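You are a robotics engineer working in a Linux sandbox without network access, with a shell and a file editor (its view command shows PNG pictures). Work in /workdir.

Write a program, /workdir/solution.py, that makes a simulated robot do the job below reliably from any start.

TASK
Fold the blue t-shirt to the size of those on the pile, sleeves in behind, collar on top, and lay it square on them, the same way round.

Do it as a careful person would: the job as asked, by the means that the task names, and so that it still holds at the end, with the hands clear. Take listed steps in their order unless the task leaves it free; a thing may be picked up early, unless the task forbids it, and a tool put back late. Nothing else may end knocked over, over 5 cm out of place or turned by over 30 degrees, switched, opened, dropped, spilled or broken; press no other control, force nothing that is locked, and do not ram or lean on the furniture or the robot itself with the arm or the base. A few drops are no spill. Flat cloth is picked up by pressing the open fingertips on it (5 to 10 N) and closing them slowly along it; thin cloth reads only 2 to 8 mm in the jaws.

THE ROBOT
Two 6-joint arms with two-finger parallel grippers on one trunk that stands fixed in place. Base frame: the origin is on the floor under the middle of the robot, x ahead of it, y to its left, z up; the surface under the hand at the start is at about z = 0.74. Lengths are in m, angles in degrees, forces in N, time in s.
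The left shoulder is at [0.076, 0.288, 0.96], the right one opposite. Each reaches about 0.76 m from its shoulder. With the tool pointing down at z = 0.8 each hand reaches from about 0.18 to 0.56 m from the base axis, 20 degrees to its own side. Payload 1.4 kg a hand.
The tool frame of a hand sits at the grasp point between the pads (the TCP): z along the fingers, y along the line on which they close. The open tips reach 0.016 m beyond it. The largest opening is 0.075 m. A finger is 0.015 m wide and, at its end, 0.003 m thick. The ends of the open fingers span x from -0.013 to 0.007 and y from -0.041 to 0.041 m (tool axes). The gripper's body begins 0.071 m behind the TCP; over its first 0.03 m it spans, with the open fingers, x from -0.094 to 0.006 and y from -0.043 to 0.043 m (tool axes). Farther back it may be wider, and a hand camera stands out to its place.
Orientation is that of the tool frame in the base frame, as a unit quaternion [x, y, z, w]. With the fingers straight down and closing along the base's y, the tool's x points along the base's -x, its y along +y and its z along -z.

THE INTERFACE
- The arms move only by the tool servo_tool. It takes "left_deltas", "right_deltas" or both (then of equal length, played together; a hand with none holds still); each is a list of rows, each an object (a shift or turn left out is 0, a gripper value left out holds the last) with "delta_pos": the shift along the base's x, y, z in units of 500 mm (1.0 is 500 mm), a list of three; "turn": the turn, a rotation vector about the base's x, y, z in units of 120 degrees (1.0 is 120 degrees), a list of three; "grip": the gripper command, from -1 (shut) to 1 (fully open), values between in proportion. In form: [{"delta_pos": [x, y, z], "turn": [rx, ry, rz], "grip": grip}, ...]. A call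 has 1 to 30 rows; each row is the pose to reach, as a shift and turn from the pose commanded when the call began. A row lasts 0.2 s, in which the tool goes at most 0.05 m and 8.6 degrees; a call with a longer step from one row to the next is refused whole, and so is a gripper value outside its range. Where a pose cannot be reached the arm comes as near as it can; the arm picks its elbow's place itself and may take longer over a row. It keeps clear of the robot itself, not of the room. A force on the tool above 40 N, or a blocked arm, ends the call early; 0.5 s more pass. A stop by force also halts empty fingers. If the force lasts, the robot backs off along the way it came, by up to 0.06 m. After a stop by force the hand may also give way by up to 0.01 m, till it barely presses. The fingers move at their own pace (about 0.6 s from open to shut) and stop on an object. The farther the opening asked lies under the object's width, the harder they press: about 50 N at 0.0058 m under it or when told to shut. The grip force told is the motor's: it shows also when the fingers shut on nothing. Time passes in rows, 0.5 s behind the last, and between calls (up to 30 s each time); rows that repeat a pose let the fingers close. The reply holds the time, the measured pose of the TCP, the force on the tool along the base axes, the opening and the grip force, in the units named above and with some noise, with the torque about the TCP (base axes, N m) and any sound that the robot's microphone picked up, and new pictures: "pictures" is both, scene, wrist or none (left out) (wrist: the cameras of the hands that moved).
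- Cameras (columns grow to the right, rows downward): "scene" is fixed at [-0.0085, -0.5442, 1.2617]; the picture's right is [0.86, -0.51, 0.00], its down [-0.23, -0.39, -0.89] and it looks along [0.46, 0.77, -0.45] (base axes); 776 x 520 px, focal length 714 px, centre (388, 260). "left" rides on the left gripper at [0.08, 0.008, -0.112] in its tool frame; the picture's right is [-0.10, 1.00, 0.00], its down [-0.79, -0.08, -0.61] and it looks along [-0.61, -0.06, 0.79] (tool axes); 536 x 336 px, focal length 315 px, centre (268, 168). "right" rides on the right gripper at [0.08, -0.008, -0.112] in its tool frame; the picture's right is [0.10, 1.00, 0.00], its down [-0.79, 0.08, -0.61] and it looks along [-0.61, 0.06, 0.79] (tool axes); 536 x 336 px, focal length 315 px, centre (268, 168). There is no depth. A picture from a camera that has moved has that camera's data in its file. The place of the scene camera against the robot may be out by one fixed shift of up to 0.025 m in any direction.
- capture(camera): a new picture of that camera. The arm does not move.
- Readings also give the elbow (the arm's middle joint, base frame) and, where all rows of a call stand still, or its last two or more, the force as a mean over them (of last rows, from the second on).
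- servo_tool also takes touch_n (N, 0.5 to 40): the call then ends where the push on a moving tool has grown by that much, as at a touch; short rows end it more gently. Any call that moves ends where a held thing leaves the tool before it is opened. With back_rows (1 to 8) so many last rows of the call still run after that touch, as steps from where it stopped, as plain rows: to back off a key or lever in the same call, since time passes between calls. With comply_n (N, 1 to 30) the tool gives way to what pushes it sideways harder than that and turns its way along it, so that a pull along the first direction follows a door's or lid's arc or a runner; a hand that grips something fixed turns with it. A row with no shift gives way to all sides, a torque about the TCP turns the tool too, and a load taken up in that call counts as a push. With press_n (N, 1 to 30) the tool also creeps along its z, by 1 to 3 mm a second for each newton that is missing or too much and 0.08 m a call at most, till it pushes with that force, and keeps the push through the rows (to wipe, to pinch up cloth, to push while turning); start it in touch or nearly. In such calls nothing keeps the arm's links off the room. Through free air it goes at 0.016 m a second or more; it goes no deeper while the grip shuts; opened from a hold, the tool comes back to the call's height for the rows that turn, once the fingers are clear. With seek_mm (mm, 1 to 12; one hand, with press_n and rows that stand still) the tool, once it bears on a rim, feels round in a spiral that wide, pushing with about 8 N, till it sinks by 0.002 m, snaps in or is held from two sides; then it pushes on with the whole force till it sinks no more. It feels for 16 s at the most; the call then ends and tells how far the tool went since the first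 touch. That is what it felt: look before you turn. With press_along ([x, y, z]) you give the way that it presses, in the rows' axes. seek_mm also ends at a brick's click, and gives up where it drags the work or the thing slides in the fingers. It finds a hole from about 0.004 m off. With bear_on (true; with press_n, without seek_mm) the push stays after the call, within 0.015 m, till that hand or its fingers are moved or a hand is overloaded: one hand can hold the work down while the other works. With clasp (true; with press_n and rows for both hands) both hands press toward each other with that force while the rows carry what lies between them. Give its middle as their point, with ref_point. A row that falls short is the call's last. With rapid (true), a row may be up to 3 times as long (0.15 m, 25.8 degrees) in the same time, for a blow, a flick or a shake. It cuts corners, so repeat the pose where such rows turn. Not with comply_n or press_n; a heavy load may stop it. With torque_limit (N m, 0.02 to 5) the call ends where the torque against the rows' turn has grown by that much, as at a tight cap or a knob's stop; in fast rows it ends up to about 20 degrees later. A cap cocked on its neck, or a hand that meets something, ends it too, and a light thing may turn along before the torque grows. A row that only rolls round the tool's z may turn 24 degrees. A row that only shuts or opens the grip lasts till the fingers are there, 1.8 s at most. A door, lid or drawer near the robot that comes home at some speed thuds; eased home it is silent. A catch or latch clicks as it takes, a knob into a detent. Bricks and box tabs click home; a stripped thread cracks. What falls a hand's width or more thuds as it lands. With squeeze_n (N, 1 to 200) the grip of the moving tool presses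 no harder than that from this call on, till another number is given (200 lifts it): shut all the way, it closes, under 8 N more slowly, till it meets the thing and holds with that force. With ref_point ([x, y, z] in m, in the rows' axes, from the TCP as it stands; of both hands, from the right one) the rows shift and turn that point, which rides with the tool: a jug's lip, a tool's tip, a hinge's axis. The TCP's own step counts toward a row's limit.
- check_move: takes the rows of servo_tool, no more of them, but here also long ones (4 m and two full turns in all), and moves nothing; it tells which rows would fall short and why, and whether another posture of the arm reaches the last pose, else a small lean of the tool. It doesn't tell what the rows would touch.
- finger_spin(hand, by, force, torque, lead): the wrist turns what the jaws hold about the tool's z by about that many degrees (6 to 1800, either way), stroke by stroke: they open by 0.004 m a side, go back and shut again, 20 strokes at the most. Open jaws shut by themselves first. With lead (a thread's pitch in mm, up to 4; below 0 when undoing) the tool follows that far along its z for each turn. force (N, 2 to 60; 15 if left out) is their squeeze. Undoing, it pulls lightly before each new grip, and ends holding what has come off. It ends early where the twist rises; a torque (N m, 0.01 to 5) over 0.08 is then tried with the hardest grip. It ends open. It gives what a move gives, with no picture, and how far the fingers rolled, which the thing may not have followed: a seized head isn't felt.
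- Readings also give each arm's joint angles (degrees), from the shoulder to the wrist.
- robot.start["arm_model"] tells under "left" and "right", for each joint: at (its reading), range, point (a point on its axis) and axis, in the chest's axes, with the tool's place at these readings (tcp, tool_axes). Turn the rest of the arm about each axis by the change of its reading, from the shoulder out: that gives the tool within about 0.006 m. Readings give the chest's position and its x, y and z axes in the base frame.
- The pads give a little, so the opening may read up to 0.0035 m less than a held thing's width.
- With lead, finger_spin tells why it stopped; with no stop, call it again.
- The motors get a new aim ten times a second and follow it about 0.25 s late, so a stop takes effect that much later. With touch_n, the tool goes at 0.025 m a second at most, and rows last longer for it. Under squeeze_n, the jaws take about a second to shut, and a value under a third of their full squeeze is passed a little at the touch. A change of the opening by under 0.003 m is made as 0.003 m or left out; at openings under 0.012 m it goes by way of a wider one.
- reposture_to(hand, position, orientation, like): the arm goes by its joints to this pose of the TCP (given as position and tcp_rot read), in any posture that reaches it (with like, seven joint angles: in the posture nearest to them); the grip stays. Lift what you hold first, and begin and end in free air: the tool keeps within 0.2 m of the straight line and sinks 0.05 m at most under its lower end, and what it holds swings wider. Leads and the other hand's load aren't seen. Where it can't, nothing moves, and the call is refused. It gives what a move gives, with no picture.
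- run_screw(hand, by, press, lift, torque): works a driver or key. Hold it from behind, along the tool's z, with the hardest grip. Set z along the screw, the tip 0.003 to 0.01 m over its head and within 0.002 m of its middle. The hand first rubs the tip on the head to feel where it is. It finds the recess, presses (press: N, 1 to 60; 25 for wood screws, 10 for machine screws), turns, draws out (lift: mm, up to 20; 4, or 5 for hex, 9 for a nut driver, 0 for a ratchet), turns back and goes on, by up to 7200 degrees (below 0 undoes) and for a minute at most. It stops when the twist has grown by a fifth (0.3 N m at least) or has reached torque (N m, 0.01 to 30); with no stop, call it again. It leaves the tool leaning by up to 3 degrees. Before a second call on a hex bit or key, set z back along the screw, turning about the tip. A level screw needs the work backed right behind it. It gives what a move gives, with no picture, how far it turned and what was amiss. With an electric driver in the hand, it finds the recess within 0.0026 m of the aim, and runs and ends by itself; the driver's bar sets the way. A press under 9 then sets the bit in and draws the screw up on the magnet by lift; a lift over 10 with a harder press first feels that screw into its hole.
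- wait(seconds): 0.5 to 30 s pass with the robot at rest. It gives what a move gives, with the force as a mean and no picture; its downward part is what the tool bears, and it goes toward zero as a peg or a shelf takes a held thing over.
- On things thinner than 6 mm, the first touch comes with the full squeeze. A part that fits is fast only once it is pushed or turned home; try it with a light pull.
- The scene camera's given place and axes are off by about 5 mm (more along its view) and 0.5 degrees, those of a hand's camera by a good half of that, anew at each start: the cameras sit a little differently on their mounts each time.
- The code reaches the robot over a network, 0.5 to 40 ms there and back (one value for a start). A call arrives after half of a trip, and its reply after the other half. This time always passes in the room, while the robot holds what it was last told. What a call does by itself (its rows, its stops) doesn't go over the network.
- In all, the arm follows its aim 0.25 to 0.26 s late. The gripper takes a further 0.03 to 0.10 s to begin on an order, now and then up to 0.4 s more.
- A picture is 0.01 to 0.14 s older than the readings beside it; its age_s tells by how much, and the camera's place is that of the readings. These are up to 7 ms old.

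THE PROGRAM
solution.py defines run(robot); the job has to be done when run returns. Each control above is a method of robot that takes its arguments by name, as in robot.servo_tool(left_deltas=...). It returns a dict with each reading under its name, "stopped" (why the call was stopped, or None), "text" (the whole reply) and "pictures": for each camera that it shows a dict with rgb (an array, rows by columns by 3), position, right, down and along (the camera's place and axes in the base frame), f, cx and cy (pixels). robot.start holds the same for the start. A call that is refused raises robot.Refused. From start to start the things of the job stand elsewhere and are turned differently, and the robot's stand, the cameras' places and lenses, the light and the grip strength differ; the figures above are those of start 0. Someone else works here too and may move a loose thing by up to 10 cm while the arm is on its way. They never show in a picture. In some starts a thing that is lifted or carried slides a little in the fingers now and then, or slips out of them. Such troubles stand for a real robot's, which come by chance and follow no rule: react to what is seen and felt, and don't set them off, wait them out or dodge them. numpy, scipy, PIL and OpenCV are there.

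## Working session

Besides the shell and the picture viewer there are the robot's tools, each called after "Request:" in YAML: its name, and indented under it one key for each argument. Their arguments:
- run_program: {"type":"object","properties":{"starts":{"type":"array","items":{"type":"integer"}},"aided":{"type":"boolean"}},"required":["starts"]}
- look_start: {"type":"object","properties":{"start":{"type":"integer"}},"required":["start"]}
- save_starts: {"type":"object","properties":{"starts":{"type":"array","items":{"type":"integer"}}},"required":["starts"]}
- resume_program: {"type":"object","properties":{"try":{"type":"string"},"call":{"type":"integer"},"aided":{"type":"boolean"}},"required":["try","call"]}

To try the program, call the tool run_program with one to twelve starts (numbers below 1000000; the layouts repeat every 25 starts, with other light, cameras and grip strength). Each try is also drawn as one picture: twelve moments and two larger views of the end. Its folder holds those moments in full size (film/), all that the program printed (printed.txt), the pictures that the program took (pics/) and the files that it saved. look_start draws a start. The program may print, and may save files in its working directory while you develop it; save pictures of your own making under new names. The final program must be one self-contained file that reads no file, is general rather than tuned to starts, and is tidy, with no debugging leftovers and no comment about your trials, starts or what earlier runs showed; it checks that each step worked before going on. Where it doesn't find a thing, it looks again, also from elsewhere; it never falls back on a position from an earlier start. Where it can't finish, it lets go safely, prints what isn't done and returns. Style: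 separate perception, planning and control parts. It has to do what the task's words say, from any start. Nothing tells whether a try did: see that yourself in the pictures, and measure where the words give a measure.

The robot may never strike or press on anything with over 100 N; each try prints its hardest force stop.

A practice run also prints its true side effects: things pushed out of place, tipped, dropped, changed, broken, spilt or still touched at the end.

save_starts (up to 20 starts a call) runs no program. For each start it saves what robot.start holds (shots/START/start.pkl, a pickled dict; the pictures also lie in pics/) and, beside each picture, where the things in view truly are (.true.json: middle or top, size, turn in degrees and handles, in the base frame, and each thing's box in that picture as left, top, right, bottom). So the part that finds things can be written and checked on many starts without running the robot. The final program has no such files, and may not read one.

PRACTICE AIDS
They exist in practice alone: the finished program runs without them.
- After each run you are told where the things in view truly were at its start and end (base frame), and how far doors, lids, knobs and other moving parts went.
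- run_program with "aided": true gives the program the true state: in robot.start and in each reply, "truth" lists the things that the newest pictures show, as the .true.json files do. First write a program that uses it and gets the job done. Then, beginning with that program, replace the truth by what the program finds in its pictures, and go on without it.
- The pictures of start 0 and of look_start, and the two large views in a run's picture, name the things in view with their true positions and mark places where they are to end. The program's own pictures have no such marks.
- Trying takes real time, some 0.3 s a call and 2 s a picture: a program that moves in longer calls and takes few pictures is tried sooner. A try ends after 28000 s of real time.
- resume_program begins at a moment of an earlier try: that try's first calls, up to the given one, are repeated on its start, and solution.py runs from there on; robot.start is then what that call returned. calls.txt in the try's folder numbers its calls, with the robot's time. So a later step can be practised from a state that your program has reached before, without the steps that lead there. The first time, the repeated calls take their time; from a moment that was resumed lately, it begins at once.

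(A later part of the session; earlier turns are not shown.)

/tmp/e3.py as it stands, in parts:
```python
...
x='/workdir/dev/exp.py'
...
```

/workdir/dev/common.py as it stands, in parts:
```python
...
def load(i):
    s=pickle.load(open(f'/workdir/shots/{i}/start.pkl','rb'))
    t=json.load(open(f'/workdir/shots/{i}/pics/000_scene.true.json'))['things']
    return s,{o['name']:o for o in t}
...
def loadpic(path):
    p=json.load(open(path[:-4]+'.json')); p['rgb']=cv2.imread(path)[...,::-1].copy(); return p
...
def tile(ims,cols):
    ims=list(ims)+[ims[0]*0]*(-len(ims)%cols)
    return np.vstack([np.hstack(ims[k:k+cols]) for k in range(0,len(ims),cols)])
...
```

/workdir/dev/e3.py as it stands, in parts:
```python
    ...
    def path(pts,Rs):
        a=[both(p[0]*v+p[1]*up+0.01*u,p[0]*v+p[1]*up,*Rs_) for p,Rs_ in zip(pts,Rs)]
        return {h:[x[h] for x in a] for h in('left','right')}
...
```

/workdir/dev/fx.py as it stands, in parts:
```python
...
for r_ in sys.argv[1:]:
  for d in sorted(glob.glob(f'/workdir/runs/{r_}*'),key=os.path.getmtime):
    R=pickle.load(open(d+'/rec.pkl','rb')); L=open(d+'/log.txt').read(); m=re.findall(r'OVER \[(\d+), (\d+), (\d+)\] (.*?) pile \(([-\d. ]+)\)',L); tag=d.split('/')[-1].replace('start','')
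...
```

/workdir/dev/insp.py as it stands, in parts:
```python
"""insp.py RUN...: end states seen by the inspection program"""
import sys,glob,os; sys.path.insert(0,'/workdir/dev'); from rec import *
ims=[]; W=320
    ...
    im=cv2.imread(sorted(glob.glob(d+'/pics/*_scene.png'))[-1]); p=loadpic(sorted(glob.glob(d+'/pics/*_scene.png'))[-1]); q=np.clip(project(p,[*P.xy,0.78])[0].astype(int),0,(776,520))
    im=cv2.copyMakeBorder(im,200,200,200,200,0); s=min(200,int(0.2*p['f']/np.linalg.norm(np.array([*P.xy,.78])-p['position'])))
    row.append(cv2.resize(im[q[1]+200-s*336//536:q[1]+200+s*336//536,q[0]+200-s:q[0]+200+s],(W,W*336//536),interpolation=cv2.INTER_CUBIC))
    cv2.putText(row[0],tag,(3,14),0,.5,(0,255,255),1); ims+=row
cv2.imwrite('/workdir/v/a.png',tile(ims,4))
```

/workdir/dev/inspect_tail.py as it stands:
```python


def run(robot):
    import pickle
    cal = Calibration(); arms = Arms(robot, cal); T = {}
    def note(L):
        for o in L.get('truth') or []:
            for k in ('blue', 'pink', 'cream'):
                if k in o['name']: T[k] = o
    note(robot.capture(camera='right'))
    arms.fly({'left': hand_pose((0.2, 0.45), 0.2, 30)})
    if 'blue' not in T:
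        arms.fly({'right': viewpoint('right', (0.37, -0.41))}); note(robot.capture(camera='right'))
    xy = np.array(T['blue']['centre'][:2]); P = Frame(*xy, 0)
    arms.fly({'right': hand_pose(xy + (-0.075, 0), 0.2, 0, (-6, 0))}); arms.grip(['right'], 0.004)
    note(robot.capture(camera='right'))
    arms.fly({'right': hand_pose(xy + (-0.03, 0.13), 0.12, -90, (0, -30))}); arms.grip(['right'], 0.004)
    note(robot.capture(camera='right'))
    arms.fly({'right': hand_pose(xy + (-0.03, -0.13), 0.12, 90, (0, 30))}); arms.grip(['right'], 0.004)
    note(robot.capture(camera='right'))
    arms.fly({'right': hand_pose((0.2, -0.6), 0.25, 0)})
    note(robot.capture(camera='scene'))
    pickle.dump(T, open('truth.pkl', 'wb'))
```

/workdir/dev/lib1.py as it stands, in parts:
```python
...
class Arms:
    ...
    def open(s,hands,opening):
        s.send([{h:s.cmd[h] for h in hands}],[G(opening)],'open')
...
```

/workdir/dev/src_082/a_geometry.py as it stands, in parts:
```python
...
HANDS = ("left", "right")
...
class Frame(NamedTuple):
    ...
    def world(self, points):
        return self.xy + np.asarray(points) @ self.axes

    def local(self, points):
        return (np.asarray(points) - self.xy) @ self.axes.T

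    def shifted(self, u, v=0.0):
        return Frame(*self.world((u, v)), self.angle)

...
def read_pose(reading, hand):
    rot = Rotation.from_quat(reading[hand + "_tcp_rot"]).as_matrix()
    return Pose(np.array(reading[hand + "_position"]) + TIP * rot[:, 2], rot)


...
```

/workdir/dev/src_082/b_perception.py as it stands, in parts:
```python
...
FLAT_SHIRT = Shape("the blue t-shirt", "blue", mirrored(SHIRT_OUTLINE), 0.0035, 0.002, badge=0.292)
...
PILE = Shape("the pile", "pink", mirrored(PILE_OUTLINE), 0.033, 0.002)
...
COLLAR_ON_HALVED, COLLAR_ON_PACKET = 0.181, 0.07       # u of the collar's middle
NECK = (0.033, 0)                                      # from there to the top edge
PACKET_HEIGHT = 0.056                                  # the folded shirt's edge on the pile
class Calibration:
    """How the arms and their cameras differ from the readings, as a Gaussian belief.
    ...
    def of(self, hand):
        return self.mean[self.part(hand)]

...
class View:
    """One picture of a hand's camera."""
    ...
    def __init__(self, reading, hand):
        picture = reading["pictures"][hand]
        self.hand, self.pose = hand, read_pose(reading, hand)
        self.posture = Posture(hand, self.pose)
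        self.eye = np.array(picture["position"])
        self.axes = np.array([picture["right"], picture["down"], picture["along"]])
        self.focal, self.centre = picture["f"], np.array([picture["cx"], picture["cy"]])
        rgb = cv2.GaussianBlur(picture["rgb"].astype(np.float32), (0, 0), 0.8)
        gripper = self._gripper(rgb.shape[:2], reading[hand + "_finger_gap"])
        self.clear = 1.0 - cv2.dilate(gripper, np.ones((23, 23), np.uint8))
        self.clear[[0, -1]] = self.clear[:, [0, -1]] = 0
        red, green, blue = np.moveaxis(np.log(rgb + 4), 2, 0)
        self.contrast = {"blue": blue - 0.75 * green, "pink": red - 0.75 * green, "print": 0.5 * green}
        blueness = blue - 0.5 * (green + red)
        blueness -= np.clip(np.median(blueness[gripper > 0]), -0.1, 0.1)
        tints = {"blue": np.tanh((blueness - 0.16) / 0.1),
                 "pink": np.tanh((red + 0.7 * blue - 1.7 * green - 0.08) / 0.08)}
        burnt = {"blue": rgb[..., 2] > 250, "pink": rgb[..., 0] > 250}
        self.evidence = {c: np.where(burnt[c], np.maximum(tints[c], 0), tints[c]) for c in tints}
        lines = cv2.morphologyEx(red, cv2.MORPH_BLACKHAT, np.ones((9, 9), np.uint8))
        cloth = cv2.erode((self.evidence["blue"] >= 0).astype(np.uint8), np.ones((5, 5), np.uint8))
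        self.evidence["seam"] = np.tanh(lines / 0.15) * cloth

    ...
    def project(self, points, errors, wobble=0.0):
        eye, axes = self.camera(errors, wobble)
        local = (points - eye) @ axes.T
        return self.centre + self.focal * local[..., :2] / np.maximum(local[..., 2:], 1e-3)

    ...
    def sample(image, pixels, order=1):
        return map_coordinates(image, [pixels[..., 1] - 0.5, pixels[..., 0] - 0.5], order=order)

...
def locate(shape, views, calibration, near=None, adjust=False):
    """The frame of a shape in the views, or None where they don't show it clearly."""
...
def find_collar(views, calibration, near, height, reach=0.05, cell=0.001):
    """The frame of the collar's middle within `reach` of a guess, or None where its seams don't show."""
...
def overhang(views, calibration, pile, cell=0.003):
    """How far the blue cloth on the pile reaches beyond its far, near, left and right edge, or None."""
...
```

Request:
run_program:
  starts: [3001,3003,3005,3007,3009,3011,3013,3015,3017,3019,3021,3023]

```text
start 3001: the program ran to its end; ended at 171 s after 81 calls; force stops 0; side effects: none; picture: runs/095_start3001/film.png
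truly, at the start (base frame, m): blue t-shirt middle [0.505, 0.049, 0.742], its own corners (two of the hem, then the upper outer ends) [[0.247, 0.17, 0.742], [0.308, -0.157, 0.742], [0.665, -0.177, 0.743], [0.571, 0.318, 0.743]], the middle of its top edge [0.704, 0.087, 0.742], 100% lying open; folded pink t-shirt middle [0.377, -0.385, 0.771], turned -89.0 degrees; folded cream t-shirt middle [0.387, -0.381, 0.75], turned -91.0 degrees; yellow beech leaf middle [0.417, 0.47, 0.753], turned -90.0 degrees; leaf rest middle [0.375, 0.47, 0.746], turned -90.0 degrees; press lid middle [0.502, 0.47, 0.758], turned -90.0 degrees
truly, at the end (base frame, m): blue t-shirt middle [0.359, -0.377, 0.793], its own corners (two of the hem, then the upper outer ends) [[0.442, -0.33, 0.783], [0.422, -0.36, 0.785], [0.389, -0.31, 0.783], [0.38, -0.409, 0.791]], the middle of its top edge [0.481, -0.389, 0.783], 28% lying open; green salal leaf middle [0.247, 0.47, 0.753], turned -90.0 degrees; red oak leaf middle [0.332, 0.47, 0.753], turned -90.0 degrees; leaf rest middle [0.375, 0.47, 0.746], turned -90.0 degrees; yellow beech leaf middle [0.417, 0.47, 0.753], turned -90.0 degrees; press lid middle [0.502, 0.47, 0.758], turned -90.0 degrees; press base middle [0.382, 0.68, 0.769], turned -90.0 degrees
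Done: the t-shirt lies folded on the pile.

start 3003: the program ran to its end; ended at 181 s after 83 calls; force stops 0; side effects: none; picture: runs/095_start3003/film.png
truly, at the start (base frame, m): blue t-shirt middle [0.513, 0.104, 0.742], its own corners (two of the hem, then the upper outer ends) [[0.233, 0.159, 0.742], [0.371, -0.144, 0.742], [0.722, -0.078, 0.743], [0.512, 0.381, 0.743]], the middle of its top edge [0.697, 0.188, 0.742], 100% lying open; folded pink t-shirt middle [0.377, -0.335, 0.771], turned -89.0 degrees; folded cream t-shirt middle [0.387, -0.33, 0.75], turned -91.0 degrees; red oak leaf middle [0.332, 0.52, 0.753], turned -90.0 degrees; green salal leaf middle [0.247, 0.52, 0.753], turned -90.0 degrees; leaf rest middle [0.374, 0.52, 0.746], turned -90.0 degrees; yellow beech leaf middle [0.417, 0.52, 0.753], turned -90.0 degrees; press lid middle [0.502, 0.52, 0.758], turned -90.0 degrees
truly, at the end (base frame, m): blue t-shirt middle [0.362, -0.34, 0.793], its own corners (two of the hem, then the upper outer ends) [[0.451, -0.316, 0.783], [0.447, -0.333, 0.783], [0.386, -0.277, 0.783], [0.37, -0.381, 0.791]], the middle of its top edge [0.48, -0.344, 0.783], 28% lying open; folded pink t-shirt middle [0.372, -0.342, 0.771], turned -89.0 degrees; folded cream t-shirt middle [0.385, -0.341, 0.75], turned -89.0 degrees; green salal leaf middle [0.247, 0.52, 0.753], turned -90.0 degrees; red oak leaf middle [0.332, 0.52, 0.753], turned -90.0 degrees; leaf rest middle [0.374, 0.52, 0.746], turned -90.0 degrees; yellow beech leaf middle [0.417, 0.52, 0.753], turned -90.0 degrees; press lid middle [0.502, 0.52, 0.758], turned -90.0 degrees
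Done: the t-shirt lies folded on the pile.

start 3005: the program ran to its end; ended at 180 s after 82 calls; force stops 0; side effects: none; picture: runs/095_start3005/film.png
truly, at the start (base frame, m): blue t-shirt middle [0.42, 0.041, 0.742], its own corners (two of the hem, then the upper outer ends) [[0.195, 0.215, 0.742], [0.183, -0.117, 0.742], [0.526, -0.215, 0.743], [0.543, 0.289, 0.743]], the middle of its top edge [0.623, 0.034, 0.742], 100% lying open; folded pink t-shirt middle [0.327, -0.385, 0.771], turned -89.0 degrees; folded cream t-shirt middle [0.337, -0.381, 0.75], turned -91.0 degrees; red oak leaf middle [0.282, 0.47, 0.753], turned -90.0 degrees; yellow beech leaf middle [0.367, 0.47, 0.753], turned -90.0 degrees; leaf rest middle [0.325, 0.47, 0.746], turned -90.0 degrees; green salal leaf middle [0.197, 0.47, 0.753], turned -90.0 degrees; press lid middle [0.452, 0.47, 0.758], turned -90.0 degrees
truly, at the end (base frame, m): blue t-shirt middle [0.316, -0.384, 0.792], its own corners (two of the hem, then the upper outer ends) [[0.406, -0.355, 0.783], [0.391, -0.372, 0.783], [0.336, -0.32, 0.783], [0.33, -0.427, 0.791]], the middle of its top edge [0.433, -0.393, 0.783], 28% lying open; folded pink t-shirt middle [0.333, -0.387, 0.771], turned -89.0 degrees; folded cream t-shirt middle [0.344, -0.386, 0.75], turned -89.0 degrees; red oak leaf middle [0.282, 0.47, 0.753], turned -90.0 degrees; green salal leaf middle [0.197, 0.47, 0.753], turned -90.0 degrees; leaf rest middle [0.325, 0.47, 0.746], turned -90.0 degrees
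Done: the t-shirt lies folded on the pile.

start 3007: the program ran to its end; ended at 189 s after 83 calls; force stops 0; side effects: none; picture: runs/095_start3007/film.png
truly, at the start (base frame, m): blue t-shirt middle [0.431, -0.103, 0.742], its own corners (two of the hem, then the upper outer ends) [[0.182, 0.036, 0.742], [0.22, -0.295, 0.742], [0.574, -0.341, 0.743], [0.516, 0.16, 0.743]], the middle of its top edge [0.633, -0.08, 0.742], 100% lying open; folded pink t-shirt middle [0.377, -0.485, 0.771], turned -89.0 degrees; folded cream t-shirt middle [0.387, -0.481, 0.75], turned -91.0 degrees; red oak leaf middle [0.332, 0.37, 0.753], turned -90.0 degrees; leaf rest middle [0.375, 0.37, 0.746], turned -90.0 degrees; yellow beech leaf middle [0.417, 0.37, 0.753], turned -90.0 degrees
truly, at the end (base frame, m): blue t-shirt middle [0.359, -0.481, 0.792], its own corners (two of the hem, then the upper outer ends) [[0.457, -0.456, 0.783], [0.437, -0.48, 0.783], [0.382, -0.422, 0.783], [0.381, -0.515, 0.791]], the middle of its top edge [0.477, -0.491, 0.783], 28% lying open; folded pink t-shirt middle [0.377, -0.486, 0.771], turned -88.0 degrees; folded cream t-shirt middle [0.387, -0.485, 0.75], turned -90.0 degrees
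Done: the t-shirt lies folded on the pile.

start 3009: the program ran to its end; ended at 178 s after 83 calls; force stops 0; side effects: none; picture: runs/095_start3009/film.png
truly, at the start (base frame, m): blue t-shirt middle [0.457, 0.112, 0.742], its own corners (two of the hem, then the upper outer ends) [[0.218, 0.268, 0.742], [0.233, -0.065, 0.742], [0.583, -0.135, 0.743], [0.56, 0.37, 0.743]], the middle of its top edge [0.66, 0.121, 0.742], 100% lying open; folded pink t-shirt middle [0.377, -0.335, 0.771], turned -89.0 degrees; folded cream t-shirt middle [0.387, -0.331, 0.75], turned -91.0 degrees; red oak leaf middle [0.332, 0.52, 0.753], turned -90.0 degrees; green salal leaf middle [0.247, 0.52, 0.753], turned -90.0 degrees; leaf rest middle [0.375, 0.52, 0.746], turned -90.0 degrees; yellow beech leaf middle [0.417, 0.52, 0.753], turned -90.0 degrees
truly, at the end (base frame, m): blue t-shirt middle [0.361, -0.331, 0.792], its own corners (two of the hem, then the upper outer ends) [[0.462, -0.304, 0.783], [0.439, -0.328, 0.783], [0.376, -0.274, 0.783], [0.386, -0.363, 0.791]], the middle of its top edge [0.478, -0.341, 0.789], 28% lying open; folded pink t-shirt middle [0.377, -0.331, 0.771], turned -89.0 degrees; folded cream t-shirt middle [0.389, -0.331, 0.75], turned -90.0 degrees; green salal leaf middle [0.247, 0.52, 0.753], turned -90.0 degrees; red oak leaf middle [0.332, 0.52, 0.753], turned -90.0 degrees; leaf rest middle [0.375, 0.52, 0.746], turned -90.0 degrees
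Done: the t-shirt lies folded on the pile.

start 3011: the program ran to its end; ended at 196 s after 82 calls; force stops 0; side effects: none; picture: runs/095_start3011/film.png
truly, at the start (base frame, m): blue t-shirt middle [0.501, -0.017, 0.742], its own corners (two of the hem, then the upper outer ends) [[0.248, 0.114, 0.742], [0.296, -0.215, 0.742], [0.651, -0.25, 0.743], [0.578, 0.249, 0.743]], the middle of its top edge [0.702, 0.012, 0.742], 100% lying open; red oak leaf middle [0.332, 0.42, 0.753], turned -90.0 degrees; yellow beech leaf middle [0.417, 0.42, 0.753], turned -90.0 degrees; leaf rest middle [0.374, 0.42, 0.746], turned -90.0 degrees; green salal leaf middle [0.247, 0.42, 0.753], turned -90.0 degrees; press lid middle [0.502, 0.42, 0.758], turned -90.0 degrees; folded pink t-shirt middle [0.377, -0.435, 0.771], turned -89.0 degrees; folded cream t-shirt middle [0.387, -0.43, 0.75], turned -91.0 degrees
truly, at the end (base frame, m): blue t-shirt middle [0.374, -0.431, 0.793], its own corners (two of the hem, then the upper outer ends) [[0.465, -0.406, 0.783], [0.461, -0.427, 0.783], [0.395, -0.384, 0.782], [0.38, -0.468, 0.797]], the middle of its top edge [0.486, -0.431, 0.783], 27% lying open; green salal leaf middle [0.247, 0.42, 0.753], turned -90.0 degrees; red oak leaf middle [0.332, 0.42, 0.753], turned -90.0 degrees; folded pink t-shirt middle [0.381, -0.436, 0.771], turned -89.0 degrees; leaf rest middle [0.374, 0.42, 0.746], turned -90.0 degrees; yellow beech leaf middle [0.417, 0.42, 0.753], turned -90.0 degrees; folded cream t-shirt middle [0.392, -0.436, 0.75], turned -90.0 degrees; press lid middle [0.502, 0.42, 0.758], turned -90.0 degrees
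Done: the t-shirt lies folded on the pile.

start 3013: the program ran to its end; ended at 183 s after 81 calls; force stops 0; side effects: none; picture: runs/095_start3013/film.png
truly, at the start (base frame, m): blue t-shirt middle [0.505, 0.073, 0.742], its own corners (two of the hem, then the upper outer ends) [[0.252, 0.205, 0.742], [0.299, -0.125, 0.742], [0.654, -0.161, 0.743], [0.583, 0.339, 0.743]], the middle of its top edge [0.706, 0.101, 0.742], 100% lying open; folded pink t-shirt middle [0.427, -0.385, 0.771], turned -89.0 degrees; red oak leaf middle [0.382, 0.47, 0.753], turned -90.0 degrees; folded cream t-shirt middle [0.437, -0.381, 0.75], turned -91.0 degrees; green salal leaf middle [0.297, 0.47, 0.753], turned -90.0 degrees; leaf rest middle [0.425, 0.47, 0.746], turned -90.0 degrees; yellow beech leaf middle [0.467, 0.47, 0.753], turned -90.0 degrees; press lid middle [0.552, 0.47, 0.758], turned -90.0 degrees
truly, at the end (base frame, m): blue t-shirt middle [0.416, -0.377, 0.793], its own corners (two of the hem, then the upper outer ends) [[0.5, -0.366, 0.783], [0.506, -0.387, 0.783], [0.439, -0.318, 0.783], [0.437, -0.425, 0.791]], the middle of its top edge [0.535, -0.382, 0.784], 28% lying open; folded pink t-shirt middle [0.425, -0.383, 0.771], turned -88.0 degrees; green salal leaf middle [0.297, 0.47, 0.753], turned -90.0 degrees; folded cream t-shirt middle [0.437, -0.381, 0.75], turned -89.0 degrees; red oak leaf middle [0.382, 0.47, 0.753], turned -90.0 degrees; leaf rest middle [0.425, 0.47, 0.746], turned -90.0 degrees; yellow beech leaf middle [0.467, 0.47, 0.753], turned -90.0 degrees
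Done: the t-shirt lies folded on the pile.

start 3015: the program ran to its end; ended at 184 s after 83 calls; force stops 0; side effects: none; picture: runs/095_start3015/film.png
truly, at the start (base frame, m): blue t-shirt middle [0.445, -0.135, 0.742], its own corners (two of the hem, then the upper outer ends) [[0.186, -0.016, 0.742], [0.25, -0.343, 0.742], [0.607, -0.36, 0.743], [0.508, 0.135, 0.743]], the middle of its top edge [0.644, -0.095, 0.742], 100% lying open; folded pink t-shirt middle [0.327, -0.535, 0.771], turned -89.0 degrees; folded cream t-shirt middle [0.337, -0.531, 0.75], turned -91.0 degrees; red oak leaf middle [0.282, 0.32, 0.753], turned -90.0 degrees; leaf rest middle [0.325, 0.32, 0.746], turned -90.0 degrees; yellow beech leaf middle [0.367, 0.32, 0.753], turned -90.0 degrees; green salal leaf middle [0.197, 0.32, 0.753], turned -90.0 degrees; press lid middle [0.452, 0.32, 0.758], turned -90.0 degrees
truly, at the end (base frame, m): blue t-shirt middle [0.316, -0.537, 0.792], its own corners (two of the hem, then the upper outer ends) [[0.411, -0.521, 0.783], [0.403, -0.542, 0.783], [0.34, -0.483, 0.783], [0.318, -0.573, 0.791]], the middle of its top edge [0.431, -0.547, 0.783], 29% lying open; red oak leaf middle [0.282, 0.32, 0.753], turned -90.0 degrees; green salal leaf middle [0.197, 0.32, 0.753], turned -90.0 degrees; leaf rest middle [0.325, 0.32, 0.746], turned -90.0 degrees; yellow beech leaf middle [0.367, 0.32, 0.753], turned -90.0 degrees; press lid middle [0.452, 0.32, 0.758], turned -90.0 degrees; folded pink t-shirt middle [0.326, -0.534, 0.771], turned -89.0 degrees; press base middle [0.332, 0.53, 0.769], turned -90.0 degrees; folded cream t-shirt middle [0.336, -0.537, 0.75], turned -91.0 degrees
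Done: the t-shirt lies folded on the pile.

start 3017: the program ran to its end; ended at 183 s after 82 calls; force stops 0; side effects: none; picture: runs/095_start3017/film.png
truly, at the start (base frame, m): blue t-shirt middle [0.495, -0.076, 0.742], its own corners (two of the hem, then the upper outer ends) [[0.231, 0.032, 0.742], [0.309, -0.291, 0.742], [0.665, -0.294, 0.743], [0.548, 0.197, 0.743]], the middle of its top edge [0.692, -0.028, 0.742], 100% lying open; folded pink t-shirt middle [0.377, -0.485, 0.771], turned -89.0 degrees; folded cream t-shirt middle [0.387, -0.481, 0.75], turned -91.0 degrees; red oak leaf middle [0.332, 0.37, 0.753], turned -90.0 degrees; leaf rest middle [0.375, 0.37, 0.746], turned -90.0 degrees; yellow beech leaf middle [0.417, 0.37, 0.753], turned -90.0 degrees; press lid middle [0.502, 0.37, 0.758], turned -90.0 degrees
truly, at the end (base frame, m): blue t-shirt middle [0.366, -0.483, 0.793], its own corners (two of the hem, then the upper outer ends) [[0.455, -0.455, 0.783], [0.454, -0.491, 0.783], [0.399, -0.425, 0.783], [0.375, -0.52, 0.791]], the middle of its top edge [0.486, -0.486, 0.783], 28% lying open; folded pink t-shirt middle [0.374, -0.486, 0.771], turned -88.0 degrees; folded cream t-shirt middle [0.386, -0.485, 0.75], turned -89.0 degrees
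Done: the t-shirt lies folded on the pile.

start 3019: the program ran to its end; ended at 184 s after 81 calls; force stops 0; side effects: none; picture: runs/095_start3019/film.png
truly, at the start (base frame, m): blue t-shirt middle [0.451, -0.012, 0.742], its own corners (two of the hem, then the upper outer ends) [[0.2, 0.122, 0.742], [0.244, -0.208, 0.742], [0.598, -0.247, 0.743], [0.531, 0.253, 0.743]], the middle of its top edge [0.652, 0.015, 0.742], 100% lying open; folded pink t-shirt middle [0.377, -0.485, 0.771], turned -89.0 degrees; folded cream t-shirt middle [0.387, -0.481, 0.75], turned -91.0 degrees; green salal leaf middle [0.247, 0.37, 0.753], turned -90.0 degrees; red oak leaf middle [0.332, 0.37, 0.753], turned -90.0 degrees; leaf rest middle [0.375, 0.37, 0.746], turned -90.0 degrees; yellow beech leaf middle [0.417, 0.37, 0.753], turned -90.0 degrees; press lid middle [0.502, 0.37, 0.758], turned -90.0 degrees
truly, at the end (base frame, m): blue t-shirt middle [0.369, -0.485, 0.792], its own corners (two of the hem, then the upper outer ends) [[0.453, -0.474, 0.783], [0.461, -0.496, 0.783], [0.394, -0.428, 0.783], [0.38, -0.531, 0.793]], the middle of its top edge [0.487, -0.489, 0.783], 29% lying open; green salal leaf middle [0.247, 0.37, 0.753], turned -90.0 degrees; red oak leaf middle [0.332, 0.37, 0.753], turned -90.0 degrees; leaf rest middle [0.375, 0.37, 0.746], turned -90.0 degrees; folded pink t-shirt middle [0.377, -0.482, 0.771], turned -89.0 degrees; folded cream t-shirt middle [0.388, -0.484, 0.75], turned -90.0 degrees
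Done: the t-shirt lies folded on the pile.

start 3021: the program ran to its end; ended at 175 s after 81 calls; force stops 0; side effects: none; picture: runs/095_start3021/film.png
truly, at the start (base frame, m): blue t-shirt middle [0.451, -0.008, 0.742], its own corners (two of the hem, then the upper outer ends) [[0.229, 0.17, 0.742], [0.211, -0.162, 0.742], [0.552, -0.266, 0.743], [0.579, 0.238, 0.743]], the middle of its top edge [0.654, -0.019, 0.742], 100% lying open; folded pink t-shirt middle [0.327, -0.435, 0.771], turned -89.0 degrees; folded cream t-shirt middle [0.337, -0.431, 0.75], turned -91.0 degrees; red oak leaf middle [0.282, 0.42, 0.753], turned -90.0 degrees; yellow beech leaf middle [0.367, 0.42, 0.753], turned -90.0 degrees; leaf rest middle [0.325, 0.42, 0.746], turned -90.0 degrees; press lid middle [0.452, 0.42, 0.758], turned -90.0 degrees; green salal leaf middle [0.197, 0.42, 0.753], turned -90.0 degrees
truly, at the end (base frame, m): blue t-shirt middle [0.324, -0.428, 0.793], its own corners (two of the hem, then the upper outer ends) [[0.406, -0.419, 0.783], [0.415, -0.438, 0.783], [0.354, -0.368, 0.783], [0.335, -0.472, 0.791]], the middle of its top edge [0.442, -0.435, 0.784], 28% lying open; red oak leaf middle [0.282, 0.42, 0.753], turned -90.0 degrees; folded pink t-shirt middle [0.331, -0.434, 0.771], turned -89.0 degrees; green salal leaf middle [0.197, 0.42, 0.753], turned -90.0 degrees; leaf rest middle [0.325, 0.42, 0.746], turned -90.0 degrees; yellow beech leaf middle [0.367, 0.42, 0.753], turned -90.0 degrees; folded cream t-shirt middle [0.341, -0.434, 0.75], turned -90.0 degrees; press lid middle [0.452, 0.42, 0.758], turned -90.0 degrees
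Done: the t-shirt lies folded on the pile.

start 3023: the program ran to its end; ended at 178 s after 81 calls; force stops 0; side effects: none; picture: runs/095_start3023/film.png
truly, at the start (base frame, m): blue t-shirt middle [0.439, 0.028, 0.742], its own corners (two of the hem, then the upper outer ends) [[0.173, 0.131, 0.742], [0.256, -0.191, 0.742], [0.613, -0.188, 0.743], [0.487, 0.3, 0.743]], the middle of its top edge [0.635, 0.078, 0.742], 100% lying open; folded pink t-shirt middle [0.327, -0.435, 0.771], turned -89.0 degrees; folded cream t-shirt middle [0.337, -0.431, 0.75], turned -91.0 degrees; red oak leaf middle [0.282, 0.42, 0.753], turned -90.0 degrees; yellow beech leaf middle [0.367, 0.42, 0.753], turned -90.0 degrees; leaf rest middle [0.325, 0.42, 0.746], turned -90.0 degrees; green salal leaf middle [0.197, 0.42, 0.753], turned -90.0 degrees; press lid middle [0.452, 0.42, 0.758], turned -90.0 degrees
truly, at the end (base frame, m): blue t-shirt middle [0.312, -0.433, 0.792], its own corners (two of the hem, then the upper outer ends) [[0.41, -0.406, 0.783], [0.391, -0.428, 0.783], [0.33, -0.372, 0.783], [0.334, -0.471, 0.791]], the middle of its top edge [0.429, -0.44, 0.783], 29% lying open; folded pink t-shirt middle [0.325, -0.435, 0.771], turned -89.0 degrees; red oak leaf middle [0.282, 0.42, 0.753], turned -90.0 degrees; green salal leaf middle [0.197, 0.42, 0.753], turned -90.0 degrees; leaf rest middle [0.325, 0.42, 0.746], turned -90.0 degrees; folded cream t-shirt middle [0.336, -0.435, 0.75], turned -90.0 degrees; yellow beech leaf middle [0.367, 0.42, 0.753], turned -90.0 degrees; press lid middle [0.452, 0.42, 0.758], turned -90.0 degrees
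Done: the t-shirt lies folded on the pile.
```

Request:
save_starts:
  starts: [3001,3003,3005,3007,3009,3011,3013,3015,3017,3019,3021,3023]

```text
shots/3001: start.pkl, pics/000_scene.true.json, pics/000_right.true.json, pics/000_left.true.json
shots/3003: start.pkl, pics/000_scene.true.json, pics/000_right.true.json, pics/000_left.true.json
shots/3005: start.pkl, pics/000_scene.true.json, pics/000_right.true.json, pics/000_left.true.json
shots/3007: start.pkl, pics/000_scene.true.json, pics/000_right.true.json, pics/000_left.true.json
shots/3009: start.pkl, pics/000_scene.true.json, pics/000_right.true.json, pics/000_left.true.json
shots/3011: start.pkl, pics/000_scene.true.json, pics/000_right.true.json, pics/000_left.true.json
shots/3013: start.pkl, pics/000_scene.true.json, pics/000_right.true.json, pics/000_left.true.json
shots/3015: start.pkl, pics/000_scene.true.json, pics/000_right.true.json, pics/000_left.true.json
shots/3017: start.pkl, pics/000_scene.true.json, pics/000_right.true.json, pics/000_left.true.json
shots/3019: start.pkl, pics/000_scene.true.json, pics/000_right.true.json, pics/000_left.true.json
shots/3021: start.pkl, pics/000_scene.true.json, pics/000_right.true.json, pics/000_left.true.json
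shots/3023: start.pkl, pics/000_scene.true.json, pics/000_right.true.json, pics/000_left.true.json
```

```bash
cd /workdir && cat > dev/fin.py <<'EOF'
"""fin.py RUN...: replay the calibration of final-build tries from their pictures; top-down packets on the pile"""
import sys,glob,os; sys.path.insert(0,'/workdir/dev'); from rec import *
N=int(os.environ.get('N',320)); size=0.3; res=size/N; ims=[]
for r_ in sys.argv[1:]:
  for d in sorted(glob.glob(f'/workdir/runs/{r_}*'),key=lambda d:int(d.split('start')[-1])):
    st=d.split('start')[-1]; S=pickle.load(open(f'/workdir/shots/{st}/start.pkl','rb')); mount={}
    for h in HANDS:
        p=S['pictures'][h]; R=Rotation.from_quat(S[h+'_tcp_rot']).as_matrix()
        mount[h]=(R.T@(np.array(p['position'])-S[h+'_position']),np.array([p['right'],p['down'],p['along']])@R)
    def view(f,gap=0.075):
        h='left' if 'left' in f else 'right'; p=loadpic(f); R=Rotation.from_matrix(np.array([p['right'],p['down'],p['along']]).T@mount[h][1])
        v=View({'pictures':{h:p},h+'_tcp_rot':R.as_quat(),h+'_position':np.array(p['position'])-R.apply(mount[h][0]),h+'_finger_gap':gap},h); v.rgb=p['rgb']; return v
    fs=sorted(f for f in glob.glob(d+'/pics/*.png') if 'scene' not in f); hs=''.join(os.path.basename(f)[4] for f in fs); ns=[int(os.path.basename(f)[:3]) for f in fs]
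    c=Calibration(); shirt=locate(FLAT_SHIRT,[view(f) for f in fs[:2]],Calibration(),adjust=True); used=0
    for i in range(2,len(fs)-1):
        if hs[i:i+2]=='lr' and ns[i+1]==ns[i]+1 and used<3:
            shirt=locate(FLAT_SHIRT,[view(f) for f in fs[i:i+2]],c,shirt,True) or shirt; used+=1
    trios=[i for i in range(len(fs)-2) if hs[i:i+3]=='rrl' and ns[i+1]==ns[i]+2 and ns[i]>35]
    trio=lambda i:[view(fs[i]),view(fs[i+1],0.004),view(fs[i+2])]
    before,after=trio(trios[-2]),trio(trios[-1])
    P=locate(PILE,before,c,locate(PILE,before[:1],c),True)
    im=np.zeros((N,N,3),np.uint8); U,V=np.meshgrid(*[np.linspace(size/2,-size/2,N)]*2,indexing='ij')
    for v in (after[2],after[1],after[0]):
        px=v.project(np.dstack([P.world(np.dstack([U,V])),np.clip(0.805-0.1*U,0.797,0.815)]),c.of(v.hand)).astype('f4')-.5
        a=cv2.remap(v.rgb,px[...,0],px[...,1],cv2.INTER_LINEAR)[...,::-1]; k=(v.sample(v.clear,px,0)>0); im[k]=a[k]
    q=lambda uv:(int((size/2-uv[1])/res),int((size/2-uv[0])/res))
    cv2.rectangle(im,q((.1145,.0945)),q((-.1145,-.0945)),(255,255,255),1); cv2.rectangle(im,q((.1295,.1095)),q((-.1295,-.1095)),(0,0,255),1)
    cv2.putText(im,st,(3,14),0,.5,(0,255,255),1); ims.append(im)
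    cols=[find_collar([v],c,P.shifted(COLLAR_ON_PACKET),PACKET_HEIGHT) for v in after[::2]]
    print(st,'pics',len(fs),'overhang far,near,left,right',(overhang(after,c,P)*1000).round(),'neck',[(P.local(k.world(NECK))*1000).round().tolist()+[round(k.angle-P.angle)] for k in cols if k])
cv2.imwrite('/workdir/v/a.png',tile(ims,min(4,len(ims))))
EOF
echo ok
```

```text
ok
```

```bash
cd /workdir && rm -f v/a.png && python dev/fin.py 095
```

```text
3001 pics 21 overhang far,near,left,right [ -9.   5.  11. -14.] neck [[112.0, -2.0, 12], [111.0, -7.0, -9]]
3003 pics 22 overhang far,near,left,right [ 6. -1.  2. -2.] neck [[120.0, -5.0, 9], [119.0, -15.0, 0]]
3005 pics 21 overhang far,near,left,right [-12.  11.   2.  -8.] neck [[107.0, -9.0, 6], [109.0, -17.0, -6]]
3007 pics 21 overhang far,near,left,right [-9. 11.  8. -5.] neck [[104.0, -10.0, -9]]
3009 pics 22 overhang far,near,left,right [-3. 11.  5.  1.] neck [[105.0, -15.0, 6], [108.0, -23.0, 6]]
3011 pics 21 overhang far,near,left,right [ -3. -10.   5. -17.] neck [[117.0, 1.0, 12]]
3013 pics 21 overhang far,near,left,right [ 3. -4.  5. -5.] neck [[116.0, -2.0, 12], [119.0, -11.0, 6]]
3015 pics 21 overhang far,near,left,right [-6. -1. 11.  1.] neck [[114.0, -12.0, 6], [110.0, -8.0, -6]]
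3017 pics 21 overhang far,near,left,right [-12.  -4.   5.  -5.] neck [[117.0, -4.0, 6], [117.0, -9.0, -9]]
3019 pics 21 overhang far,near,left,right [-0. -4. -1. -2.] neck [[114.0, -4.0, 12], [116.0, -7.0, -6]]
3021 pics 21 overhang far,near,left,right [ 6. -7.  8. -5.] neck [[120.0, -2.0, 12]]
3023 pics 21 overhang far,near,left,right [-3.  8.  5. -5.] neck [[113.0, -6.0, 9], [147.0, -12.0, -9]]
```

View /workdir/v/a.png

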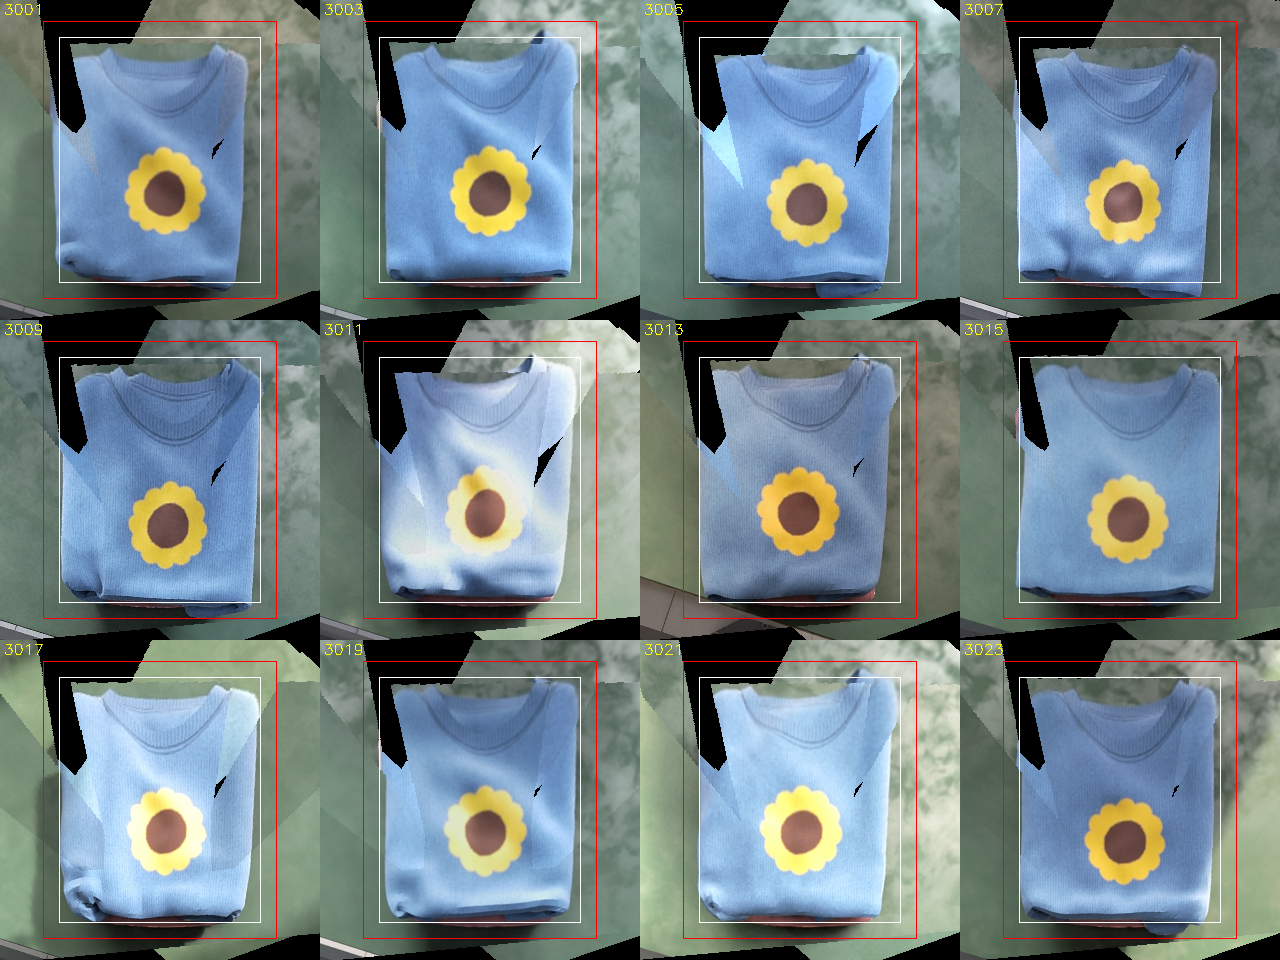

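```bash
cd /workdir && python - <<'EOF'
for s in (3011,3013):
    t=[l.split() for l in open(f'runs/095_start{s}/calls.txt') if l[0].isdigit()]
    ts=[float(x[1]) for x in t]; print(s,' '.join('%s:%.1f%s'%(x[0],b-a,'c' if x[3]=='capture' else '') for x,a,b in zip(t,[0]+ts,ts)))
EOF
cat dev/final_082.py dev/inspect_tail.py > solution.py
```

```text
3011 1:4.4 2:0.0c 3:0.1c 4:3.9 5:3.1 6:0.1c 7:3.6 8:0.0c 9:0.1c 10:2.3 11:0.1c 12:0.0c 13:1.4 14:2.8 15:17.7 16:5.3 17:5.4 18:4.0 19:1.1 20:1.7 21:1.6 22:3.3 23:3.4 24:0.0c 25:6.7 26:1.9 27:0.1c 28:2.1 29:1.1 30:1.9 31:5.8 32:1.5 33:4.0 34:0.0c 35:1.9 36:0.0c 37:1.2 38:0.0c 39:2.3 40:3.6 41:0.0c 42:3.2 43:3.9 44:0.0c 45:0.2c 46:1.0 47:2.9 48:4.1 49:1.8 50:5.5 51:5.8 52:6.7 53:0.9 54:0.9 55:1.4 56:1.1 57:2.6 58:1.3 59:1.1 60:4.4 61:3.5 62:2.6 63:1.1 64:2.0 65:2.5 66:1.2 67:3.1 68:0.0c 69:1.2 70:0.0c 71:2.3 72:3.6 73:0.0c 74:3.7 75:4.5 76:1.2 77:1.9 78:6.0 79:1.5 80:2.4 81:0.0c 82:3.9
3013 1:4.4 2:0.0c 3:0.1c 4:3.7 5:3.2 6:0.0c 7:3.7 8:0.0c 9:0.1c 10:2.4 11:0.0c 12:0.0c 13:1.5 14:2.7 15:3.0 16:5.5 17:5.0 18:3.8 19:5.5 20:1.8 21:1.5 22:3.4 23:3.3 24:0.1c 25:6.7 26:1.5 27:0.0c 28:2.1 29:1.2 30:2.0 31:5.5 32:1.6 33:3.9 34:0.1c 35:1.8 36:0.1c 37:1.1 38:0.0c 39:2.4 40:3.5 41:0.1c 42:3.1 43:4.0 44:0.0c 45:0.2c 46:1.0 47:2.9 48:3.4 49:5.5 50:5.8 51:6.7 52:0.9 53:1.0 54:1.3 55:1.1 56:2.6 57:1.4 58:1.1 59:3.9 60:3.6 61:2.5 62:1.7 63:1.9 64:2.6 65:1.1 66:3.2 67:0.0c 68:1.2 69:0.0c 70:2.3 71:3.6 72:0.0c 73:3.7 74:4.5 75:1.1 76:2.0 77:5.8 78:1.5 79:2.4 80:0.0c 81:3.9
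```

View /workdir/runs/095_start3011/film.png

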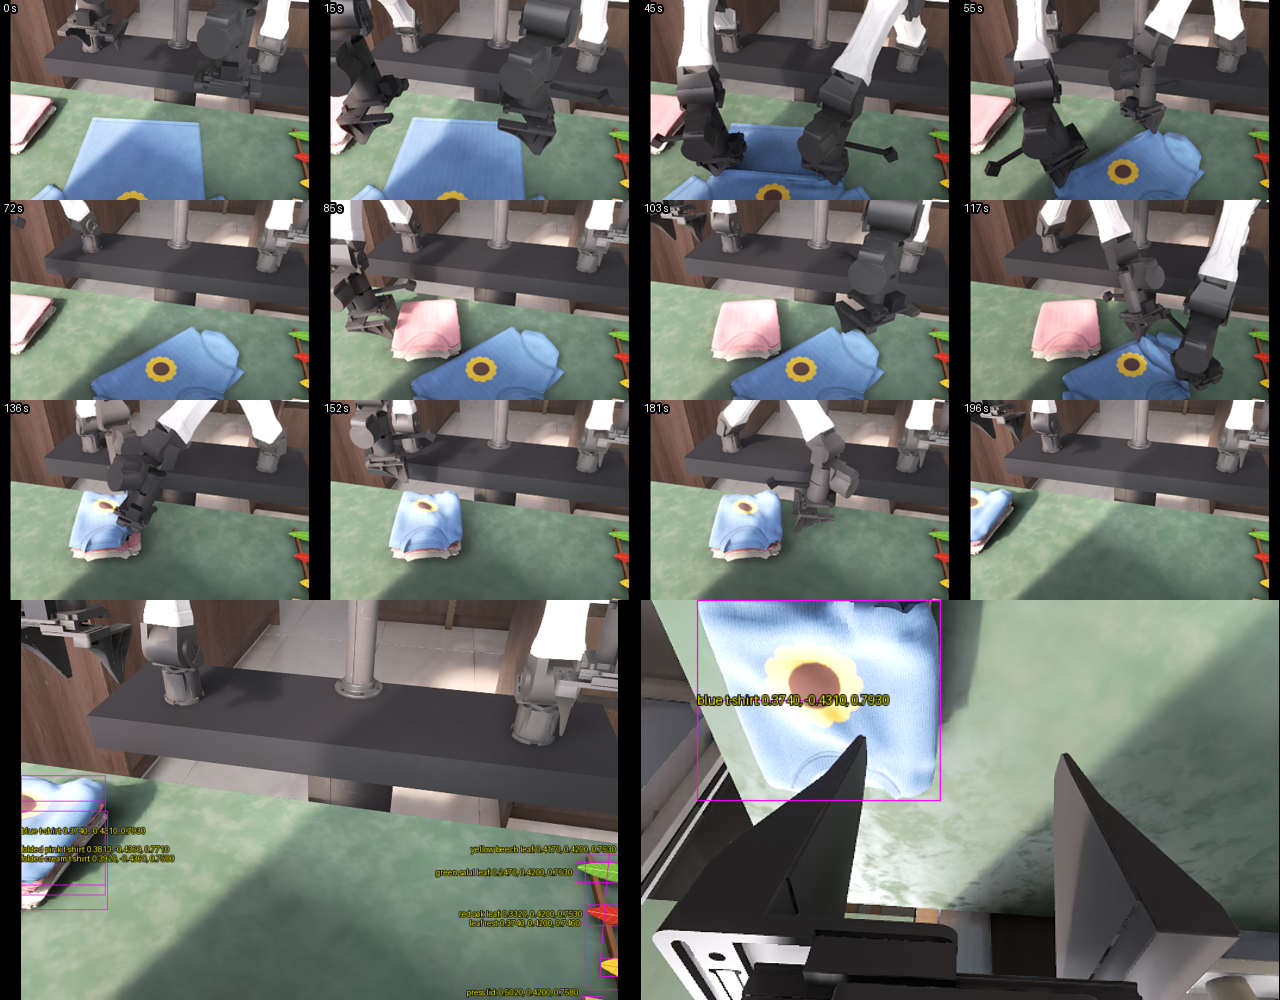

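Request:
resume_program:
  try: "095_start3011"
  call: 82
  aided: true

```text
start 3011: the program ran to its end; ended at 220 s after 14 calls; force stops 0; side effects: none; picture: runs/097_start3011/film.png
truly, at the start (base frame, m): blue t-shirt middle [0.501, -0.017, 0.742], its own corners (two of the hem, then the upper outer ends) [[0.248, 0.114, 0.742], [0.296, -0.215, 0.742], [0.651, -0.25, 0.743], [0.578, 0.249, 0.743]], the middle of its top edge [0.702, 0.012, 0.742], 100% lying open; red oak leaf middle [0.332, 0.42, 0.753], turned -90.0 degrees; yellow beech leaf middle [0.417, 0.42, 0.753], turned -90.0 degrees; leaf rest middle [0.374, 0.42, 0.746], turned -90.0 degrees; green salal leaf middle [0.247, 0.42, 0.753], turned -90.0 degrees; press lid middle [0.502, 0.42, 0.758], turned -90.0 degrees; folded pink t-shirt middle [0.377, -0.435, 0.771], turned -89.0 degrees; folded cream t-shirt middle [0.387, -0.43, 0.75], turned -91.0 degrees
truly, at the end (base frame, m): blue t-shirt middle [0.374, -0.431, 0.793], its own corners (two of the hem, then the upper outer ends) [[0.465, -0.406, 0.783], [0.461, -0.427, 0.783], [0.395, -0.384, 0.782], [0.38, -0.468, 0.797]], the middle of its top edge [0.486, -0.431, 0.783], 27% lying open; green salal leaf middle [0.247, 0.42, 0.753], turned -90.0 degrees; red oak leaf middle [0.332, 0.42, 0.753], turned -90.0 degrees; leaf rest middle [0.374, 0.42, 0.746], turned -90.0 degrees; yellow beech leaf middle [0.417, 0.42, 0.753], turned -90.0 degrees; folded pink t-shirt middle [0.381, -0.436, 0.771], turned -89.0 degrees; folded cream t-shirt middle [0.392, -0.436, 0.75], turned -90.0 degrees; press lid middle [0.502, 0.42, 0.758], turned -90.0 degrees
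```

Request:
resume_program:
  try: "095_start3017"
  call: 82
  aided: true

```text
start 3017: the program ran to its end; ended at 207 s after 14 calls; force stops 0; side effects: none; picture: runs/098_start3017/film.png
truly, at the start (base frame, m): blue t-shirt middle [0.495, -0.076, 0.742], its own corners (two of the hem, then the upper outer ends) [[0.231, 0.032, 0.742], [0.309, -0.291, 0.742], [0.665, -0.294, 0.743], [0.548, 0.197, 0.743]], the middle of its top edge [0.692, -0.028, 0.742], 100% lying open; folded pink t-shirt middle [0.377, -0.485, 0.771], turned -89.0 degrees; folded cream t-shirt middle [0.387, -0.481, 0.75], turned -91.0 degrees; red oak leaf middle [0.332, 0.37, 0.753], turned -90.0 degrees; leaf rest middle [0.375, 0.37, 0.746], turned -90.0 degrees; yellow beech leaf middle [0.417, 0.37, 0.753], turned -90.0 degrees; press lid middle [0.502, 0.37, 0.758], turned -90.0 degrees
truly, at the end (base frame, m): blue t-shirt middle [0.366, -0.483, 0.793], its own corners (two of the hem, then the upper outer ends) [[0.455, -0.455, 0.783], [0.454, -0.491, 0.783], [0.399, -0.425, 0.783], [0.375, -0.52, 0.791]], the middle of its top edge [0.486, -0.486, 0.783], 28% lying open; red oak leaf middle [0.332, 0.37, 0.753], turned -90.0 degrees; leaf rest middle [0.375, 0.37, 0.746], turned -90.0 degrees; yellow beech leaf middle [0.417, 0.37, 0.753], turned -90.0 degrees; folded pink t-shirt middle [0.374, -0.486, 0.771], turned -88.0 degrees; folded cream t-shirt middle [0.386, -0.485, 0.75], turned -89.0 degrees; press lid middle [0.502, 0.37, 0.758], turned -90.0 degrees
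```

Request:
resume_program:
  try: "095_start3001"
  call: 81
  aided: true

```text
start 3001: the program ran to its end; ended at 195 s after 14 calls; force stops 0; side effects: none; picture: runs/099_start3001/film.png
truly, at the start (base frame, m): blue t-shirt middle [0.505, 0.049, 0.742], its own corners (two of the hem, then the upper outer ends) [[0.247, 0.17, 0.742], [0.308, -0.157, 0.742], [0.665, -0.177, 0.743], [0.571, 0.318, 0.743]], the middle of its top edge [0.704, 0.087, 0.742], 100% lying open; folded pink t-shirt middle [0.377, -0.385, 0.771], turned -89.0 degrees; folded cream t-shirt middle [0.387, -0.381, 0.75], turned -91.0 degrees; yellow beech leaf middle [0.417, 0.47, 0.753], turned -90.0 degrees; leaf rest middle [0.375, 0.47, 0.746], turned -90.0 degrees; press lid middle [0.502, 0.47, 0.758], turned -90.0 degrees
truly, at the end (base frame, m): blue t-shirt middle [0.359, -0.377, 0.793], its own corners (two of the hem, then the upper outer ends) [[0.442, -0.33, 0.783], [0.422, -0.36, 0.785], [0.389, -0.31, 0.783], [0.38, -0.409, 0.791]], the middle of its top edge [0.481, -0.389, 0.783], 28% lying open; green salal leaf middle [0.247, 0.47, 0.753], turned -90.0 degrees; red oak leaf middle [0.332, 0.47, 0.753], turned -90.0 degrees; leaf rest middle [0.375, 0.47, 0.746], turned -90.0 degrees; yellow beech leaf middle [0.417, 0.47, 0.753], turned -90.0 degrees; folded pink t-shirt middle [0.374, -0.387, 0.771], turned -89.0 degrees; press base middle [0.382, 0.68, 0.769], turned -90.0 degrees; press lid middle [0.502, 0.47, 0.758], turned -90.0 degrees; folded cream t-shirt middle [0.385, -0.385, 0.75], turned -90.0 degrees; wing nut middle [0.497, 0.635, 0.75], turned -90.0 degrees
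```

```bash
cd /workdir && cp dev/final_082.py solution.py && rm -f v/a.png && sed -i 's/W=320/W=int(os.environ.get("W",320))/' dev/insp.py && W=420 python dev/insp.py 097 098 099
```

```text
3011 corners -107,85 -107,-75 90,96 106,-86 | worst off u 25 v 19 | neck 105,3 top 35 size None
3017 corners -103,87 -110,-75 98,93 106,-94 | worst off u 16 v 19 | neck 112,-4 top 34 size None
3001 corners -102,94 -117,-72 90,102 103,-85 | worst off u 25 v 23 | neck 107,-4 top 37 size None
```

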